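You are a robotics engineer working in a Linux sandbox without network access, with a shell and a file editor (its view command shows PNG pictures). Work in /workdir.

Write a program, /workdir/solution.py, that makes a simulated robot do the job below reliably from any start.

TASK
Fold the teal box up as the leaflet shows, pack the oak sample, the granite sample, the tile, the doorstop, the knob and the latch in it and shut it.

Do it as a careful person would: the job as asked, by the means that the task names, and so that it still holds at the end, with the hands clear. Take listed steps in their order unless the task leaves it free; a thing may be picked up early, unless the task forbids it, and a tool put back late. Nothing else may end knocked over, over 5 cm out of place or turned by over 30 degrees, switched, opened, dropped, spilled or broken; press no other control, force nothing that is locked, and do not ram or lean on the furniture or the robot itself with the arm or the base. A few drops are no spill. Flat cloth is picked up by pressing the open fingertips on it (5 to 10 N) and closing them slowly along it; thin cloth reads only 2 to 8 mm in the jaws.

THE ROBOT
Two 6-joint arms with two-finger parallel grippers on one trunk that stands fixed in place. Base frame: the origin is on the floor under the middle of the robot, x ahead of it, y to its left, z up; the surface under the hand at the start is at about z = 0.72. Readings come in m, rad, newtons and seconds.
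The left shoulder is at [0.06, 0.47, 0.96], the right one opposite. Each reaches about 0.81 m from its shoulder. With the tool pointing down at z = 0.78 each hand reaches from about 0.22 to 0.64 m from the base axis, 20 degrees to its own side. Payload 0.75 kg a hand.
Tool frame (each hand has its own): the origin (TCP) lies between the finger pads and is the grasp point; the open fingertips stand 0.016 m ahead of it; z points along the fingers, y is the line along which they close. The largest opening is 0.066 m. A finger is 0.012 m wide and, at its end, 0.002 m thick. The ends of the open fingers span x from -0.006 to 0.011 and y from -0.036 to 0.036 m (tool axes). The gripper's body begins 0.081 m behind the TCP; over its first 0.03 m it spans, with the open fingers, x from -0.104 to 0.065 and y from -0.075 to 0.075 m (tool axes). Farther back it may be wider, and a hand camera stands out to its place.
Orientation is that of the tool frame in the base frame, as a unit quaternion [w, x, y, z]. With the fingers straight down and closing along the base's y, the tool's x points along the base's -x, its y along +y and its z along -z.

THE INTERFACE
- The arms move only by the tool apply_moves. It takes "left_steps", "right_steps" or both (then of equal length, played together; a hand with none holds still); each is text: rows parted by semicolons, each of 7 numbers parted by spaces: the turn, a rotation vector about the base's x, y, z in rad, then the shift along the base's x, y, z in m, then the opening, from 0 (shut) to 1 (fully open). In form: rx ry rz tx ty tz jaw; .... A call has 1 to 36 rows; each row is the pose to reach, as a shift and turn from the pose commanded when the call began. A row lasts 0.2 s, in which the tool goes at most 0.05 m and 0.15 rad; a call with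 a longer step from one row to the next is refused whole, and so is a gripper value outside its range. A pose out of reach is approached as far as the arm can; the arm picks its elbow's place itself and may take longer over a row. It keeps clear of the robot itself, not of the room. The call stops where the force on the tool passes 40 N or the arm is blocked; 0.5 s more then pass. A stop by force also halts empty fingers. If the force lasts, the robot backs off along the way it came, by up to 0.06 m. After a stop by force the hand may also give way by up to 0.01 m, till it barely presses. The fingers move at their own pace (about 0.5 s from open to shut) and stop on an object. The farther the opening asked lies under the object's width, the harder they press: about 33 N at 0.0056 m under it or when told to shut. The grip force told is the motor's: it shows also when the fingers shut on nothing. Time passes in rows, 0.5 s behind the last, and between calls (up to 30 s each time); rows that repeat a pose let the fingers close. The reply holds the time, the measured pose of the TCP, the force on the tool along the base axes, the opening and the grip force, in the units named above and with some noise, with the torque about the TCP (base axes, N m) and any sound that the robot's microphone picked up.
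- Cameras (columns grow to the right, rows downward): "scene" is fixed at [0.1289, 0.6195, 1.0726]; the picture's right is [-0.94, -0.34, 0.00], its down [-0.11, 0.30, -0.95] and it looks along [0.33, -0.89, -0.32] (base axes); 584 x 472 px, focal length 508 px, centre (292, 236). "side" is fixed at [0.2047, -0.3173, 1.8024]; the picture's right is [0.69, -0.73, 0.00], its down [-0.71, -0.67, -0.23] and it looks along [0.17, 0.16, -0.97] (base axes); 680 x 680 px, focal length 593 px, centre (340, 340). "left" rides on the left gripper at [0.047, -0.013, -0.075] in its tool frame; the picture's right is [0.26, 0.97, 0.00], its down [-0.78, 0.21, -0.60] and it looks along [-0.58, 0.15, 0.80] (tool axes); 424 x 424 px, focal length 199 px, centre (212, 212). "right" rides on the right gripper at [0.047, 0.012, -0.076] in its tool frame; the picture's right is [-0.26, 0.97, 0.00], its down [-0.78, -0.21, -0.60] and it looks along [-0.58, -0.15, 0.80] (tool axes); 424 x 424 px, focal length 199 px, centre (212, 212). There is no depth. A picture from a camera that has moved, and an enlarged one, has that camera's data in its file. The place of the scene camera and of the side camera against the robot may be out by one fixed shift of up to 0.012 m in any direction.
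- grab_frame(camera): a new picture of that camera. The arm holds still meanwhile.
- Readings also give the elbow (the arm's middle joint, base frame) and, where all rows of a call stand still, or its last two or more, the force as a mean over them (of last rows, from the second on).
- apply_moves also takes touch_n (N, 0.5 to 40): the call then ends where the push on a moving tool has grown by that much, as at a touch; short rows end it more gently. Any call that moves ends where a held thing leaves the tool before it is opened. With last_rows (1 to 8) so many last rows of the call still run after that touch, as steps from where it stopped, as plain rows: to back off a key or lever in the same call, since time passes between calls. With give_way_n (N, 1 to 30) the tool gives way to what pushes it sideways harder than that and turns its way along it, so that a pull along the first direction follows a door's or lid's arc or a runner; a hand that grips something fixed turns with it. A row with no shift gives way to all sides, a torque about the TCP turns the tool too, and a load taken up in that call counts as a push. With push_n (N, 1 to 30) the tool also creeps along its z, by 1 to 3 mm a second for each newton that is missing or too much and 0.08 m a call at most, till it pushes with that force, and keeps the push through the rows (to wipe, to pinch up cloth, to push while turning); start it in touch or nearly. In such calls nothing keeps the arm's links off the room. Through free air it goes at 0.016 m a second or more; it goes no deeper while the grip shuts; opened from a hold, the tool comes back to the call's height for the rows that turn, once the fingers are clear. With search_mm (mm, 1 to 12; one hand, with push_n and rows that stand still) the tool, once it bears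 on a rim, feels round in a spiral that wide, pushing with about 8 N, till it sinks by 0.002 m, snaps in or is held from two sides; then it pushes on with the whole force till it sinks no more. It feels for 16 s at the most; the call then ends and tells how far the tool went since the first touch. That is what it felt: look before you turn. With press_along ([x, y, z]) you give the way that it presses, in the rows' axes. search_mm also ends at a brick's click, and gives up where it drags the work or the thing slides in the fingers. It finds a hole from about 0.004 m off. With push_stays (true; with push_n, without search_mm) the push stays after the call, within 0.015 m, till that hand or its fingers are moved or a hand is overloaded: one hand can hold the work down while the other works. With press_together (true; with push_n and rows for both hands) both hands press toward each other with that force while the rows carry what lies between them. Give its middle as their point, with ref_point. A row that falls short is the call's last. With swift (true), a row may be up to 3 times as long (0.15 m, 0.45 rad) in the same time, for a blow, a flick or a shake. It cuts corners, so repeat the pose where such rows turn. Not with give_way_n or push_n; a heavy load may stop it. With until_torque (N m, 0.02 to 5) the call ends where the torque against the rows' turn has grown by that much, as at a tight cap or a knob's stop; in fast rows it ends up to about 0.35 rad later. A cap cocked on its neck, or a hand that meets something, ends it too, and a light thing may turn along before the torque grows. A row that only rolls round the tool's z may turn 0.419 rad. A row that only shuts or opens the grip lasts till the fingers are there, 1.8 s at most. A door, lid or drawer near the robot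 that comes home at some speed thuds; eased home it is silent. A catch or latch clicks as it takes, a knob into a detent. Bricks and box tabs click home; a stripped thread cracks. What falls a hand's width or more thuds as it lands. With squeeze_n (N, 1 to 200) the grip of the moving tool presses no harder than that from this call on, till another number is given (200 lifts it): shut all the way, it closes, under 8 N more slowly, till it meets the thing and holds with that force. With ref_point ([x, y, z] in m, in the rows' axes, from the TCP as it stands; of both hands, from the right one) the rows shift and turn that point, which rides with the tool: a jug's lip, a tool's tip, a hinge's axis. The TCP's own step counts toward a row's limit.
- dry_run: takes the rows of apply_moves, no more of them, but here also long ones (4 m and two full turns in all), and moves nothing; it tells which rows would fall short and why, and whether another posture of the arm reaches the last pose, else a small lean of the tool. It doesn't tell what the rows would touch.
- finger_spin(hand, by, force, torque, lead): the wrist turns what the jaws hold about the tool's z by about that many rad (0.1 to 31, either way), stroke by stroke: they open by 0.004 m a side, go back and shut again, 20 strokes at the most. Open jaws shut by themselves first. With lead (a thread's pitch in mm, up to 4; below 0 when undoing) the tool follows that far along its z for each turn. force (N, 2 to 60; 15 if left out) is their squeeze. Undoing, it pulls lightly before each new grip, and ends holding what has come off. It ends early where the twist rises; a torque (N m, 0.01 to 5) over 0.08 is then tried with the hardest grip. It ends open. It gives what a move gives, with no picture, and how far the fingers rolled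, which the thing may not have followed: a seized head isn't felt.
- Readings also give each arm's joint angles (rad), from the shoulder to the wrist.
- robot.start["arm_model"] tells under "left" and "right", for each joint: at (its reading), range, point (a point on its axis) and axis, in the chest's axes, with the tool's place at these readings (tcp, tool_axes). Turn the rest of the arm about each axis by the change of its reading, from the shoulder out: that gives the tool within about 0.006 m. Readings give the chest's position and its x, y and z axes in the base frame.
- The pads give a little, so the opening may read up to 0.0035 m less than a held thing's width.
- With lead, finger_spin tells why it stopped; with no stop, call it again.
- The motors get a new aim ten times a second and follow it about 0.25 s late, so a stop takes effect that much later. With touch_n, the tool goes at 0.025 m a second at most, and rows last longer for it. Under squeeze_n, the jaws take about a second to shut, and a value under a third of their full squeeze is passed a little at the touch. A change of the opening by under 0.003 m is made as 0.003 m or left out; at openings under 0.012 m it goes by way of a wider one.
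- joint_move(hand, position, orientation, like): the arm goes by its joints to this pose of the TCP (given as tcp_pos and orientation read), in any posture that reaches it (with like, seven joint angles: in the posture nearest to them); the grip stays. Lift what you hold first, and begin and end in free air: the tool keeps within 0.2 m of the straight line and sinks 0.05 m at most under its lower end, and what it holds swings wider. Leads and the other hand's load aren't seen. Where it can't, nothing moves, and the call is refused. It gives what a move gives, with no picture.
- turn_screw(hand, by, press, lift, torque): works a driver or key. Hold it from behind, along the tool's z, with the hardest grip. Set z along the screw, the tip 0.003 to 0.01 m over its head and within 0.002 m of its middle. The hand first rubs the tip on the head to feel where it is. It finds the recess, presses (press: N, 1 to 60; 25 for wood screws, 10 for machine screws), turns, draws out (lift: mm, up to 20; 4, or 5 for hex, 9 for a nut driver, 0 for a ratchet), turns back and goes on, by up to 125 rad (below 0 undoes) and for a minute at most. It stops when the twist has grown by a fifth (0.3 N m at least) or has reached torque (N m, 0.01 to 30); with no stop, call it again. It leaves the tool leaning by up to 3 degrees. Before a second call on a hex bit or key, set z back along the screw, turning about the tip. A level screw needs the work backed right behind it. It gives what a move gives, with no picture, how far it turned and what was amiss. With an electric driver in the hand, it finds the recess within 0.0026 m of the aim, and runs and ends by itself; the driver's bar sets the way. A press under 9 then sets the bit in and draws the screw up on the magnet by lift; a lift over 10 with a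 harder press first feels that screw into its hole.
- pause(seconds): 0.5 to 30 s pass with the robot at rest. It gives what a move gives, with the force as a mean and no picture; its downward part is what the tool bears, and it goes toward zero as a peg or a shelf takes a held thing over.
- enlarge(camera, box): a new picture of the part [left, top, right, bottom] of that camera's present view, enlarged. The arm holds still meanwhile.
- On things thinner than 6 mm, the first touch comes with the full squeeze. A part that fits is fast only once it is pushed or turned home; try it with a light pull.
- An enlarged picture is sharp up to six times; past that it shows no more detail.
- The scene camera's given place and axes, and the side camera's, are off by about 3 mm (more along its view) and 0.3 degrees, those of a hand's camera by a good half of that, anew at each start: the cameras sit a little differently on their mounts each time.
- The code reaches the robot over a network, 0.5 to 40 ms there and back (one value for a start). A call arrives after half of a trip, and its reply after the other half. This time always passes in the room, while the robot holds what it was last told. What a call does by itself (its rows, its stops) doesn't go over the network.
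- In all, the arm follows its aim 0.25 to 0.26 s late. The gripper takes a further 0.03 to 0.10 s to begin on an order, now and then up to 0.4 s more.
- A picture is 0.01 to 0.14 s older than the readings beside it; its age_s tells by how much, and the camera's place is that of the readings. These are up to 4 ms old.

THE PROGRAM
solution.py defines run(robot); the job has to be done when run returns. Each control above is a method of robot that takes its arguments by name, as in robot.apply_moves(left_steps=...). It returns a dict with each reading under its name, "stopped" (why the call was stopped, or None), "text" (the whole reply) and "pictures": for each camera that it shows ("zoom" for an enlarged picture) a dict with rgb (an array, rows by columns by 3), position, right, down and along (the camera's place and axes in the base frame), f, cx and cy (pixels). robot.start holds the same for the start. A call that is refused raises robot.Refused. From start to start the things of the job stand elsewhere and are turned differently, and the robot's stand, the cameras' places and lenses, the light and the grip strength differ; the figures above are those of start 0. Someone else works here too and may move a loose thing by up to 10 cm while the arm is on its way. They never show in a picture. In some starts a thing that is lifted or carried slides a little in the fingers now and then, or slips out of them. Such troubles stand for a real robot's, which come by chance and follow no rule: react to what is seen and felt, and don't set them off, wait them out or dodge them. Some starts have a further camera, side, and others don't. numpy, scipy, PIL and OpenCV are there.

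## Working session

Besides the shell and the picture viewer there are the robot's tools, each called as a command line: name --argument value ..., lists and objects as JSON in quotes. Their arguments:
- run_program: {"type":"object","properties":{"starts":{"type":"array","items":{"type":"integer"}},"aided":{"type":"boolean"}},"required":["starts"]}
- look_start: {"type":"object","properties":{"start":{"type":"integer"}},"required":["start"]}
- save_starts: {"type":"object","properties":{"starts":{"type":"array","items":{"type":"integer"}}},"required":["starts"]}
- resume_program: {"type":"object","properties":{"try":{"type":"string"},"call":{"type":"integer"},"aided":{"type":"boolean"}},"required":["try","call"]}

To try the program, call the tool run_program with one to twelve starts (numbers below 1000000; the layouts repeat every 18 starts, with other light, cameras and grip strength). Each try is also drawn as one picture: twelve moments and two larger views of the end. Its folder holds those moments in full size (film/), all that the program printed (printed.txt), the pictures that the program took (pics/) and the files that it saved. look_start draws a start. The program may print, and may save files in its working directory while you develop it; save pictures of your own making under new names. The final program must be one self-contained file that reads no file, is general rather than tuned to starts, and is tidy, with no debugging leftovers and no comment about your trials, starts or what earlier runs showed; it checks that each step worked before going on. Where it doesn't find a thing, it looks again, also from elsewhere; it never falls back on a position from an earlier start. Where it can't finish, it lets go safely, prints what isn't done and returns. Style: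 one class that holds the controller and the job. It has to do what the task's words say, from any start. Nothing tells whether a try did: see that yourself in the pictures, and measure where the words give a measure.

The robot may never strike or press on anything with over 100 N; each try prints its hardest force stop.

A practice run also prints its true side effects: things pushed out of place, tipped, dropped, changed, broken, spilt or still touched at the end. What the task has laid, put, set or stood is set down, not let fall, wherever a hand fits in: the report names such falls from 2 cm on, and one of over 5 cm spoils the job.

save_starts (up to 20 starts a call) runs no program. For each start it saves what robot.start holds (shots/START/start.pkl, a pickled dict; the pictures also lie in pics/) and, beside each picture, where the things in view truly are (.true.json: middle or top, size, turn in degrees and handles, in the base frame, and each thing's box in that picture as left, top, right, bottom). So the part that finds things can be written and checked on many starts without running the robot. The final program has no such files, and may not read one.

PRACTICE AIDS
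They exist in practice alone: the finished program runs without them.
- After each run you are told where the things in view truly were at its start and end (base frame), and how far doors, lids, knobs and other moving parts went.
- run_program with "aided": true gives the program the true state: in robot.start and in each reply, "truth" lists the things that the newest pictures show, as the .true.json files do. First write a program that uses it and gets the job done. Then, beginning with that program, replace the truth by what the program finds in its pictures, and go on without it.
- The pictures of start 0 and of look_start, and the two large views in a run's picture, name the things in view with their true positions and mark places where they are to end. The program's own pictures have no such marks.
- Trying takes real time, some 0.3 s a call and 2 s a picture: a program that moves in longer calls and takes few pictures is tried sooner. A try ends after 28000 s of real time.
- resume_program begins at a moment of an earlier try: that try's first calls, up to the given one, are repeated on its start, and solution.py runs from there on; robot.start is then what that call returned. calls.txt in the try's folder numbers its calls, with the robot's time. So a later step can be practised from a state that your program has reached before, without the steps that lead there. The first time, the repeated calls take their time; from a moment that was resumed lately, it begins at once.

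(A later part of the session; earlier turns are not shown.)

```bash
cd /workdir/dev && grep -n "MOST_TRIES\|^TIPPED\|^RAISED" g.py; sed -n 1,400p c.py
```

```text
21:MOST_TRIES = 10
222:TIPPED = 15.0  # an ear that stands this far off the table can be held by its edges
223:RAISED = 14.0  # a wall that stands this far off the table can be held by its faces


class Slip(Exception):
    """A step went otherwise than it should; it can be tried again."""


class OutOfReach(Slip):
    """A hand did not get to where it should."""


class Stuck(Exception):
    """The job cannot go on."""


class BoxPacker:
    """Folds the mailer box, packs it and shuts it, going by what the cameras on the hands see."""

    # ------------------------------------------------------------ driving the arms
    def __init__(self, robot):
        self.robot = robot
        self.arms = {hand: SimpleNamespace(errors=np.zeros(12), offset=np.zeros(6), way=np.zeros(6), trim=np.zeros((2, 6)),
                                           push=np.zeros(3), roll=ROLLS[0], jaw=OPEN) for hand in HANDS}
        self.place = vec(0, 0, 0)
        self.bends = dict.fromkeys(PANELS, 0.0)
        self.leaflet = on_table((NEAREST_LEAFLET, 0, 0)) @ np.diag((1, 9, 1, 1))
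        self.table = None
        self.things = {}
        self.packed = {}
        self.tries = collections.Counter()
        self.attempt = 0
        self.clicks = 0
        self.doubts = []
        self.handling = False
        self.read(robot.start)
        for hand in HANDS:
            self.lose_track(hand)

    @property
    def box(self):
        return on_table(self.place)

    @property
    def locked(self):
        return self.clicks >= 2 and self.bends['front'] > 75

    def height(self, **bends):
        return max(rim_points({**self.bends, **bends})[:, 2].max(), 25)

    def read(self, reply):
        self.clicks += sum(line.count('click') for line in reply.get('text', '').splitlines() if line.startswith('heard'))
        for hand, arm in self.arms.items():
            if hand + '_tcp_pos' in reply:
                arm.q = np.delete(reply[hand + '_joint angles'], 2) * JOINT_SIGN[hand]
                arm.width, arm.force = reply[hand + '_width'] * 1000, reply[hand + '_force']
        return reply

    def hand(self, hand):
        """Where a hand is, in the base frame."""
        return forward(hand, self.arms[hand].q + self.arms[hand].offset)

    def aim(self, hand):
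        return forward(hand, self.arms[hand].want + self.arms[hand].offset)

    def lose_track(self, hand):
        """After a stop, an arm's command is only known to lie near its reading."""
        arm = self.arms[hand]
        arm.command, arm.want = forward(hand, arm.q) @ inverse(TIPS), arm.q
        arm.push, arm.lost = np.zeros(3), True

    def reset(self, hand, q):
        """Go by the joints to a posture, so that the command is known again."""
        arm, tcp = self.arms[hand], forward(hand, q) @ inverse(TIPS)
        before = arm.q
        reply = self.read(self.robot.joint_move(
            hand=hand, position=list(tcp[:3, 3] / 1000), like=list(np.insert(q * JOINT_SIGN[hand], 2, 0)),
            orientation=list(np.roll(Rotation.from_matrix(tcp[:3, :3]).as_quat(), 1))))
        self.lose_track(hand)
        if reply['stopped']:
            raise Slip(reply['stopped'])
        arm.command, arm.way, arm.lost = tcp, np.sign(arm.q - before), False

    def lead(self, hand, q):
        """How far the command has to lead the joints, against their friction and the wanted push."""
        arm, frames, rates = self.arms[hand], chain(hand, q), joint_rates(hand, q)
        points, tips, along = frames[:6, :3, 3], frames[6, :3, 3], frames[6, :3, 2]
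        weight = 1.2 * points[2] + 0.9 * (tips - 215 * along) + 1.1 * (tips - 125 * along) - 3.2 * points[1]
        load = -np.cross(rates[1, 3:], weight)[2] / 1040
        rising = vec(2.2, -4.5 * load, 1, 3.5, 3, 3) / 1000 + arm.trim[0]
        falling = vec(-2.2, -29.5 * load, -13, -2.5, -5, -4) / 1000 + arm.trim[1]
        return (rising * (1 + arm.way) + falling * (1 - arm.way)) / 2 + rates[:, :3] @ arm.push / JOINT_STIFFNESS

    def command(self, hand, q):
        arm = self.arms[hand]
        arm.way = np.clip(arm.way + (q - arm.want) / 0.0007, -1, 1)
        arm.want = q
        return forward(hand, q + self.lead(hand, q)) @ inverse(TIPS)

    def send(self, hand, commands, **options):
        """Play commanded frames of the TCP; tells whether one of them was out of reach."""
        arm, rows, short = self.arms[hand], [], False
        last = arm.command
        for command in commands:
            distance, angle = gap(last, command)
            count = int(max(distance / 48, angle / 8.2)) + 1
            rows += [blend(last, command, (i + 1) / count) for i in range(count)]
            last = command
        for i in range(0, len(rows), 36):
            text = '; '.join(' '.join('%.5f' % value for value in (
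                *turn_between(arm.command, row), *(row - arm.command)[:3, 3] / 1000, arm.jaw / OPEN))
                for row in rows[i:i + 36])
            reply = self.read(self.robot.apply_moves(**{hand + '_steps': text}, **options))
            arm.command = rows[i:i + 36][-1]
            short |= 'out of reach' in reply['text']
            if reply['stopped']:
                for either in HANDS:
                    self.lose_track(either)
                raise Slip(reply['stopped'])
        arm.lost |= short
        return short

    def move(self, hand, path, step=30.0, twist=6.0, push=None, settle=False, frame=None):
        """Take a hand through frames given in the box's frame; `push` is the force to end with."""
        arm = self.arms[hand]
        last, goals = self.aim(hand), []
        for goal in (self.box if frame is None else frame) @ np.reshape(path, (-1, 4, 4)) @ arm.roll:
            distance, angle = gap(last, goal)
            count = int(max(distance / step, angle / twist)) + 1
            goals += [blend(last, goal, (i + 1) / count) for i in range(count)]
            last = goal
        pushes = [arm.push] * len(goals)
        if push is not None:
            push = self.box[:3, :3] @ (vec(0, 0, -push) if np.isscalar(push) else vec(*push))
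            goals += goals[-1:] * (3 - len(goals))
            pushes = np.linspace(arm.push, push, len(goals) + 1)[1:]
        commands = []
        for goal, arm.push in zip(goals, pushes):
            q = follow(hand, goal, arm.want + arm.offset) - arm.offset
            for between in np.linspace(arm.want, q, int(np.abs(q - arm.want).max() / 0.18) + 2)[1:]:
                commands.append(self.command(hand, between))
        if self.send(hand, commands) and gap(self.hand(hand), self.aim(hand))[0] > 10:
            self.lose_track(hand)
            raise OutOfReach('a pose was out of reach')
        if settle:
            self.settle(hand)

    def settle(self, hand):
        """Work off what is left between a free hand and its aim."""
        arm = self.arms[hand]
        for tries in range(3):
            distance, angle = gap(self.hand(hand), self.aim(hand))
            if distance < 1.2 and angle < 0.8 or tries == 2 and distance < 3:
                return
            if distance > 18 or distance > 7 and arm.force @ (self.hand(hand) - self.aim(hand))[:3, 3] > 14 * distance:
                raise Slip('the %s hand met something on its way' % hand)
            error = arm.want - arm.q
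            large = np.abs(error) > vec(1, 0.8, 1, 2.5, 2, 4) / 1000
            gain = np.where(error * arm.way > 0, 0.9, 0.5)
            arm.trim[(arm.way < 0) * 1, np.arange(6)] += np.clip(error, -0.008, 0.008) * large * gain
            arm.trim = np.clip(arm.trim, -0.012, 0.012)
            arm.way = np.where(large, np.sign(error), arm.way)
            self.send(hand, [self.command(hand, arm.want)])

    def press(self, hand, frame, newtons):
        """Press a hand down at a frame, till about this force is felt."""
        push = newtons / 4
        for _ in range(3):
            self.move(hand, frame, push=push)
            missing = newtons - self.arms[hand].force[2]
            if missing < 3:
                return
            push = min(push + 0.8 * missing, 30)

    def jaws(self, hand, width, squeeze=200):
        arm = self.arms[hand]
        arm.jaw = min(width, OPEN)
        self.send(hand, [arm.command], squeeze_n=squeeze)
        return arm.width

    def grip(self, hand, least, most, squeeze=200):
        """Shut the jaws on something that should be this thick."""
        if not least < self.jaws(hand, 0, squeeze) < most:
            raise Slip('the %s hand holds %.1f mm' % (hand, self.arms[hand].width))

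    def wait(self, seconds):
        self.read(self.robot.pause(seconds=seconds))

    def glide(self, hand, postures):
        if len(postures):
            self.send(hand, [self.command(hand, q - self.arms[hand].offset) for q in postures])

    def rise(self, hand, height):
        arm = self.arms[hand]
        arm.push = np.zeros(3)
        self.glide(hand, lift(hand, arm.want + arm.offset, height)[1:])

    def travel(self, hand, goal):
        """By the joints to a posture in the air, in an arc that is high enough to pass the box and the leaflet."""
        arm = self.arms[hand]
        if arm.lost:
            self.lose_track(hand)
            with contextlib.suppress(self.robot.Refused):
                self.reset(hand, arm.q - vec(0, 0.03, 0, 0, 0, 0))
        start = arm.want + arm.offset
        shares = np.linspace(0, 1, int(np.abs(goal - start).max() / 0.13) + 2)
        for arc in (0, 0.08, 0.16, 0.28, 0.4):
            path = start + np.outer(shares, goal - start)
            path[:, 1] -= arc * np.minimum(2 * np.sin(np.pi * shares), 1)
            points = apply(np.array([forward(hand, q) for q in path]), np.r_[HAND_HULL, [(0, 0, 10)]])
            margins = np.minimum(points[..., 2] - TABLE - self.height(), self.clearance(points)).min(1)
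            if np.all(margins > np.minimum(np.interp(shares, (0, 1), margins[[0, -1]]) - 4, 25)):
                break
        self.glide(hand, path[1:])
        if arm.lost or np.abs(arm.q - arm.want).max() > 0.4:
            self.reset(hand, arm.want)

    def choose_posture(self, hand, path, rolls):
        """The roll of the hand and the posture to begin a path in: roomy all along, and near the present one."""
        paths = np.array([path @ roll for roll in rolls])
        rooms, firsts = self.rooms(hand, paths), backward(hand, paths[:, 0])
        if rooms.max() < -8:
            raise Slip('there is no room for the %s hand' % hand)
        scores = np.minimum(rooms, 18) - np.abs(firsts - self.arms[hand].q).sum(-1)
        wrist, roll = np.unravel_index(scores.argmax(), scores.shape)
        return rolls[roll], firsts[wrist, roll]

    def approach(self, hand, path, width, frame=None, rolls=ROLLS, height=None):
        """Bring a hand from above to the first frame of a path."""
        arm, height = self.arms[hand], height or self.height() + 45
        roll, posture = self.choose_posture(hand, (self.box if frame is None else frame) @ np.array(path), rolls)
        self.rise(hand, height)
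        arm.roll, arm.jaw = roll, min(width, OPEN)
        descent = lift(hand, posture, height)[::-1]
        self.travel(hand, descent[0])
        self.glide(hand, descent[1:])

    def park(self, hand):
        spot = shift(300, 420 if hand == 'left' else -420, 1020)
        if gap(self.hand(hand), spot)[0] > 20:
            self.approach(hand, [spot @ DOWN], OPEN, BASE)

    def let_go(self):
        """Loosen both hands from whatever they touch and draw them back."""
        for hand, arm in self.arms.items():
            for _ in range(3):
                try:
                    if self.hand(hand)[2, 3] < TABLE + 260:
                        if arm.jaw < arm.width - 2:
                            self.jaws(hand, arm.width + 16)
                        away = shift(z=10) @ self.aim(hand) @ shift(z=-45)
                        if self.room(hand, away[None], ROLLS[:1]) > -5:
                            self.move(hand, away @ arm.roll, push=0, frame=BASE)
                        self.rise(hand, self.height() + 60)
                    break
                except Slip:
                    continue

    # ------------------------------------------------------------ finding room
    def clearance(self, points):
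        """Distance of points from the leaflet, which leans back from its foot."""
        ahead, aside, height = np.moveaxis(apply(inverse(self.leaflet), points), -1, 0)
        return np.maximum(0.8 * (0.73 * height - ahead), np.maximum(np.abs(aside) - 215, height - 270))

    def rooms(self, hand, paths):
        """Least margin of paths (..., n, 4, 4) to the joints' limits, the robot's plate, the leaflet and the table.

        The first axis tells which way the wrist is bent. A nearly straight wrist rolls fast and feels false forces."""
        q = np.unwrap(backward(hand, paths), axis=-2) - self.arms[hand].offset
        joints = np.minimum(q - JOINT_LOW, JOINT_HIGH - q) * vec(100, 250, 80, 150, 100, 150)
        joints[..., 3::2] *= np.minimum(np.abs(q[..., 4:5]), 0.7)
        joints[..., 4] = np.minimum(joints[..., 4], 55 * np.abs(q[..., 4]) + 1)
        swing = np.abs(np.diff(q[..., 3], prepend=q[..., :1, 3])).max(-1)
        points = apply(paths, HAND_HULL)
        around = np.minimum(self.clearance(points), points[..., 2] - TABLE + 5).min((-1, -2))
        rooms = np.minimum(np.minimum(joints.min((-1, -2)), 25 * (2 - swing)), around)
        near = (rooms > -15) & (points[..., 0].min((-1, -2)) < PLATE_FRONT + 45)
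        x, _, z = np.moveaxis(apply(forward(hand, q[near]), OPEN_HULL), -1, 0)  # the robot goes by its own readings
        rooms[near] = np.minimum(rooms[near], np.maximum(x - PLATE_FRONT, z - PLATE_TOP).min((-1, -2)) + 4)
        return rooms

    def room(self, hand, paths, rolls=ROLLS):
        return np.max([self.rooms(hand, paths @ roll) for roll in rolls], (0, 1))

    def in_tray(self, place):
        return np.abs(apply(inverse(self.box), vec(*place[:2], TABLE))[:2]).max() < 96

    def gaps_to(self, places, points):
        """How far the low parts of the box, at these places, stay from points of the table (last axis)."""
        rim = rim_points(self.bends)
        local = apply(inverse(on_table(places)), np.insert(points, 2, TABLE, 1))[..., :2]
        apart = cKDTree(rim[rim[:, 2] < 35, :2]).query(local, distance_upper_bound=220)[0]
        return np.where(np.abs(local).max(-1) < 100, 0, apart)

    def box_room(self, places, support=(), berth=0.0):
        """Least margin of the box at these places to what is around it, beyond a berth for the things.

        The floor and the panels named need the table under them."""
        frames = on_table(places)
        points = apply(frames, rim_points(self.bends))
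        room = np.minimum(self.clearance(points), np.where(points[..., 2] > TABLE + 30, points[..., 0] - PLATE_FRONT, 99)).min(-1)
        for name, place in self.things.items():
            if not self.in_tray(place):
                room = np.minimum(room, self.gaps_to(places, place[None, :2])[:, 0] - KINDS[name].radius - berth)
        corners = np.concatenate([PANELS[name].outline for name in ('floor', *support)])
        return np.minimum(room, within(self.table, apply(frames, np.insert(corners, 2, 0, 1))).min(-1) + 15)

    def room_for(self, places, needs, support=(), berth=0.0):
        """Least margin at each place of the box, for these (hand, path) needs."""
        room = self.box_room(places, support, berth)
        for hand, path in needs:
            good = room > -15
            room[good] = np.minimum(room[good], self.room(hand, on_table(places[good])[:, None] @ np.array(path)))
        return room

    def handles(self):
        """Grips on the side walls to slide the box by: the wall, the hand's angle, and the place along the wall.

        The hand leans outward, so that it leaves a wall at the outer end of its play, clear of the lid's wings."""
        raised = self.bends['back'] + self.bends['lid']
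        sides = sorted((side for side in SIDES if self.bends[side] > RAISED), key=lambda side: self.bends[side] < 60)
        keys = [(side, np.clip(self.bends[side], 65, 82), ahead * PANELS[side].hinge[1, 1])
                for side in sides for ahead in (0, -45, 45) if raised < 78 + ahead / 2]
        return {key: facing(PANELS[key[0]].hinge, key[1], HANDLE, key[2]) for key in keys}

    @contextlib.contextmanager
    def holding_side(self, key, onward):
        """The right hand has a side wall by one of its handles meanwhile."""
        side, angle, along = key
        handle = self.handles()[key]
        self.watch()
        self.take_flap(side, angle, 49, HANDLE, onward, along)
        yield
        self.jaws('right', 22)
        self.move('right', handle @ shift(z=-50))
        self.survey({side: max(self.bends[side], 32)})

    def routes(self, place):
        """Ways for the box to a place: straight, or with one part of the change made first or last."""
        for first in ((0.5, 0.5, 0.5), (1, 0, 0), (0, 1, 0), (1, 1, 0), (0, 0, 1), (1, 0, 1), (0, 1, 1)):
            corners = (self.place, self.place + (place - self.place) * first, place)
            yield np.concatenate([np.linspace(a, b, int(np.abs((b - a) * (1, 1, 3)).max() / 20) + 2)
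                                  for a, b in zip(corners, corners[1:])])

    def plan_slide(self, needs, support, handles, berth=0.0):
        """The route and the handle that give these needs the most room; no route if the box stands well enough."""
        plan = SimpleNamespace(route=None, room=self.room_for(self.place[None], needs, support, berth)[0])
        if plan.room > 8.5 or not handles:
            return plan
        places = grid_of(range(270, 561, 10), range(-680, 61, 20), range(-56, 57, 8))
        rooms = np.concatenate([self.room_for(part, needs, support, berth) for part in np.array_split(places, 8)])
        scores = np.minimum(rooms, 28) - np.linalg.norm((places - self.place) * (1, 1, 3), axis=1) / 80
        best = plan.room + (5 if plan.room > 0 else 3)
        for i in np.argsort(-scores)[:60]:
            for route in self.routes(places[i]):
                if scores[i] <= best:
                    return plan
                passing = self.box_room(route, (), berth)
                score = scores[i] + 3 * min(passing.min() - min(passing[0], 6) + 1, 0)
                for key, handle in handles.items() if score > best else ():
                    path = on_table(route) @ handle
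                    path = np.r_[path[:1] @ shift(z=-50), path, path[-1:] @ shift(z=-50)]
                    room = self.room('right', path)
                    carried = min(score, 3 * room)
                    if carried > best and room > -4:
                        best, plan = carried, SimpleNamespace(route=route, room=rooms[i] + carried - scores[i], key=key,
                                                              handle=handle, path=inverse(self.box) @ path[1:-1])
        return plan

    def slide(self, plan):
        """Slide the box along a route, by the handle that the right hand holds."""
        route = plan.route + np.linspace(self.place - plan.route[0], 0, len(plan.route))
        frames = on_table(route) @ plan.handle
        step, twist = (10, 3) if self.packed else (21, 7)
        try:
            self.move('right', shift(z=1) @ frames, step=step, twist=twist, frame=BASE)
            self.place = route[-1]
        except OutOfReach:
            self.place = route[max(np.argmin([gap(frame, self.hand('right'))[0] for frame in frames]) - 1, 0)]
        self.move('right', plan.handle)

    def make_room(self, needs, support=(), clearing=True, berth=0.0):
        """Slide the box to where the hands can do what comes next; things that lie in its way are set aside."""
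        for _ in range(2):
            plan = self.plan_slide(needs, support, self.handles(), berth)
            if plan.room < 6 and self.things and clearing:
                free = self.plan_slide(needs, support, self.handles(), berth=-np.inf)
                if free.route is not None and free.room > plan.room + 4:
                    self.clear_way(free.route)
                    plan = self.plan_slide(needs, support, self.handles())
            if plan.route is None:
                return
            with self.holding_side(plan.key, plan.path):
                self.slide(plan)
            if self.room_for(self.place[None], needs, support)[0] > 1:
                return
```

```bash
cd /workdir/dev && awk '/^82 stand_side|^99 tip_ear|^113 tip_ear|^129 tip_ear|^145 tip_ear/{print NR": "$0}' ../runs/084_start106/full.txt | cut -c1-200; grep -n "tip_ear" ../runs/084_start106/full.txt | cut -c1-200; sed -n 1,5p ../runs/084_start106/full.txt | cut -c1-250; cat fl
```

```text
42: 82 stand_side s+ w14.3 | s+ 81 fe+ -0
52: 99 tip_ear fe- w0.0 | 
63: 113 tip_ear fe- w45.8 | 
75: 129 tip_ear fe- w51.6 | 
91: 145 tip_ear fe- w61.7 | fe- 24
2:== 42 tip_ear fe+
17:42 tip_ear fe+ w57.5 | fe+ 22
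43:== 99 tip_ear fe-
52:99 tip_ear fe- w0.0 | 
53:== 113 tip_ear fe-
63:113 tip_ear fe- w45.8 | 
64:== 129 tip_ear fe-
75:129 tip_ear fe- w51.6 | 
76:== 145 tip_ear fe-
91:145 tip_ear fe- w61.7 | fe- 24
42 ready [394 -306 6] err[0.0 0.0 0.0] leaflet[627 -275]  things knob[0 0] tile[0 0 0] latc[0 0 0] door[0 0] gran[0 0 0] oak [0 0 0]
== 42 tip_ear fe+
   45 glance by[-0.5 -1.0 -0.0] err[0.0 0.0 0.0] 
    48 r move w66.0 e[0 0 0] F[7 4 -4] box[0 0 0 0] 
    49 r move w65.0 e[0 0 2] F[-8 -6 17] box[0 0 0 0] 
#!/bin/bash
# fl [run] from to : lines of full.txt between two step call numbers (or step names)
R=$(ls -d /workdir/runs/$1* | tail -1); sed -n "/== .*$2/,/== .*$3/p" $R/full.txt | cut -c1-${4:-170} | sed 's/^ *//'
```

```bash
cd /workdir/dev && sed -n 2,17p ../runs/084_start106/full.txt | cut -c1-170; sed -n 43,91p ../runs/084_start106/full.txt | cut -c1-170; for r in ../runs/07[5-9]* ../runs/08*; do [ -f $r/steps.txt ] && echo $(basename $r) $(grep -c "tip_ear" $r/steps.txt) $(grep "tip_ear" $r/steps.txt | awk '{print $3":"$4}' | tr '\n' ' '); done
```

```text
== 42 tip_ear fe+
   45 glance by[-0.5 -1.0 -0.0] err[0.0 0.0 0.0] 
    48 r move w66.0 e[0 0 0] F[7 4 -4] box[0 0 0 0] 
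    49 r move w65.0 e[0 0 2] F[-8 -6 17] box[0 0 0 0] 
    50 r jaws 0 w57.5 e[0 3 2] F[-9 -4 16] box[0 0 0 0] 
    51 r move w55.1 e[-2 5 3] F[5 5 10] box[0 0 0 0] 
    52 r move w55.0 e[-3 5 3] F[7 6 9] box[0 0 0 0] 
    53 r move w55.0 e[-4 4 4] F[2 4 23] box[0 0 0 0] 
    54 r move w54.8 e[-4 2 4] F[3 3 23] box[0 0 0 0] 
    55 r move w55.0 e[-2 2 5] F[-2 -2 12] box[0 0 0 0] 
    56 r jaws 58 w57.7 e[-2 2 5] F[-3 1 11] box[0 0 0 0] 
    57 r move w59.0 e[-3 -2 2] F[5 1 -5] box[0 0 0 0] 
    58 r jaws 65 w66.0 e[-1 -2 3] F[5 1 -3] box[0 0 0 0] 
    59 r move w66.0 e[0 0 1] F[3 1 -3] box[0 0 0 0] 
   64 survey at[390 -312 7] by[-3 -5 0] err[0.0 0.0 0.0] agree[0.98 0.98] 
42 tip_ear fe+ w57.5 | fe+ 22
== 99 tip_ear fe-
   102 glance by[-0.1 0.7 0.2] err[0.0 0.0 0.0] 
    105 r move w64.9 e[1 2 1] F[-4 -10 15] box[0 0 0 0] 
    106 r move w64.0 e[2 4 6] F[-4 -13 28] box[0 0 0 0] 
    107 r jaws 0 w0.0 e[0 14 5] F[-2 -2 14] box[0 0 0 0] 
    108 r move w0.0 e[-2 1 1] F[1 4 -4] box[0 0 0 0] 
tip ear did not work: the ear slid out from between the fingers
    109 r move w0.0 e[0 5 3] F[0 0 -4] box[0 0 0 0] 
   113 survey at[389 -299 -14] by[-2 -16 1] err[0.0 0.0 0.0] agree[0.99 0.99] 
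99 tip_ear fe- w0.0 | 
== 113 tip_ear fe-
   116 glance by[0.1 0.4 0.0] err[0.0 0.0 0.0] 
    120 r move w65.8 e[0 0 -1] F[-2 -5 4] box[0 0 0 0] 
    121 r move w64.3 e[1 2 4] F[-4 -12 24] box[0 0 0 0] 
    122 r jaws 0 w45.8 e[1 10 4] F[-1 -1 18] box[0 0 0 0] 
    123 r move w20.8 e[0 0 1] F[1 3 1] box[0 0 0 0] 
    124 r move w0.0 e[1 1 1] F[3 3 -4] box[0 0 0 0] 
tip ear did not work: the ear slid out from between the fingers
    125 r move w0.0 e[2 3 2] F[2 4 -3] box[0 0 0 0] 
   129 survey at[391 -299 -13] by[2 0 0] err[0.0 0.0 0.0] agree[0.99 0.99] 
113 tip_ear fe- w45.8 | 
== 129 tip_ear fe-
   132 glance by[0.2 0.6 0.0] err[0.0 0.0 0.0] 
    135 r move w66.0 e[0 2 1] F[2 5 -3] box[0 0 0 0] 
    136 r move w64.4 e[1 2 4] F[-4 -8 24] box[0 0 0 0] 
    137 r jaws 0 w51.6 e[0 9 4] F[-1 1 15] box[0 0 0 0] 
    138 r move w49.8 e[-1 5 5] F[2 6 6] box[0 0 0 0] 
    139 r move w0.0 e[-2 -8 -8] F[0 0 1] box[0 0 0 0] 
    140 r move w0.0 e[0 -3 -0] F[1 2 -5] box[0 0 0 0] 
tip ear did not work: the ear slid out from between the fingers
    141 r move w0.0 e[1 0 1] F[1 5 -3] box[0 0 0 0] 
   145 survey at[391 -302 -13] by[0 -3 0] err[0.0 0.0 0.0] agree[0.98 0.98] 
129 tip_ear fe- w51.6 | 
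== 145 tip_ear fe-
   148 glance by[-1.0 0.7 0.1] err[0.0 0.0 0.0] 
    150 r move w66.0 e[0 0 -0] F[2 4 -4] box[0 0 0 0] 
    151 r move w65.2 e[1 1 3] F[-3 -5 19] box[0 0 0 0] 
    152 r jaws 0 w61.7 e[0 4 3] F[-3 -5 19] box[0 0 0 0] 
    153 r move w60.7 e[0 2 3] F[2 7 9] box[0 0 0 0] 
    154 r move w60.4 e[0 1 3] F[2 6 10] box[0 0 0 0] 
    155 r move w58.6 e[0 1 3] F[-1 1 16] box[0 0 0 0] 
    156 r move w57.1 e[1 1 3] F[2 2 23] box[0 0 0 0] 
    157 r move w57.0 e[0 1 4] F[-2 -2 16] box[0 0 0 0] 
    158 r jaws 60 w59.3 e[0 2 4] F[-1 -1 16] box[0 0 0 0] 
    159 r move w61.1 e[1 0 0] F[-1 -1 -5] box[0 0 0 0] 
    160 r jaws 65 w66.0 e[2 1 2] F[0 0 -4] box[0 0 0 0] 
    161 r move w66.0 e[1 1 2] F[0 0 -4] box[0 0 0 0] 
   165 survey at[389 -305 -13] by[-2 -4 -0] err[0.0 0.0 0.0] agree[0.99 0.99] 
145 tip_ear fe- w61.7 | fe- 24
075_start36 1 fe+:w62.7
075_start40 2 be+:w59.0 fe-:w2.0
075_start48 2 fe-:w60.3 fe+:w60.1
075_start51 2 fe+:w61.6 fe-:w2.1
075_start53 2 fe-:w59.0 be+:w59.8
076_start54 2 fe+:w62.7 fe-:w62.7
076_start55 2 fe-:w59.5 be+:w1.8
076_start57 2 be-:w53.6 fe+:w62.5
076_start60 3 fe-:w62.2 be+:| be+:w61.0
076_start62 2 be+:w60.8 fe-:w1.8
076_start63 2 be-:w63.6 fe+:w61.2
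077_start56 2 be+:w63.6 be-:w2.0
077_start64 2 be+:w62.3 fe-:w62.3
077_start65 2 fe+:w61.9 fe-:w1.9
077_start67 2 be+:w59.1 be-:w1.7
077_start68 2 be-:w63.2 be+:w1.9
077_start70 2 be-:w60.6 fe+:w57.0
078_start64 0
079_start74 2 be+:w62.7 be-:w1.8
079_start76 2 be+:w57.0 fe-:w1.8
079_start77 3 be+:w59.8 fe-:w1.8 be-:w59.5
079_start79 2 fe+:w60.8 fe-:w1.7
079_start82 2 be+:w55.8 be-:w2.0
079_start87 4 fe+:w61.3 be-:w1.8 be-:w60.6 be-:w51.2
079_start88 2 fe+:w56.5 fe-:w1.8
079_start89 2 fe-:w57.4 fe+:w2.0
080_start82 0
081_start90 2 fe+:w62.6 fe-:w63.8
081_start91 2 be-:w64.8 fe+:w60.5
081_start92 2 be+:w64.5 be-:w1.9
081_start93 2 be-:w54.0 fe+:w64.8
081_start94 2 be+:w59.4 fe-:w1.8
081_start95 2 be+:w61.0 fe-:w1.8
081_start96 2 be-:w58.8 be+:w1.8
081_start97 2 fe+:w62.3 fe-:w1.8
081_start98 2 be+:w58.1 fe-:w1.9
081_start99 2 fe+:w60.0 fe-:w60.0
083_start92 2 be+:w61.3 be-:w1.9
084_start104 2 be-:w60.2 be+:w1.9
084_start105 2 fe+:w62.5 fe-:w1.8
084_start106 5 fe+:w57.5 fe-:w0.0 fe-:w45.8 fe-:w51.6 fe-:w61.7
```

```bash
cd /workdir/dev && ./mk final && cp ../solution.py final_b.py && ./mk dev
```

```text
(no output)
```

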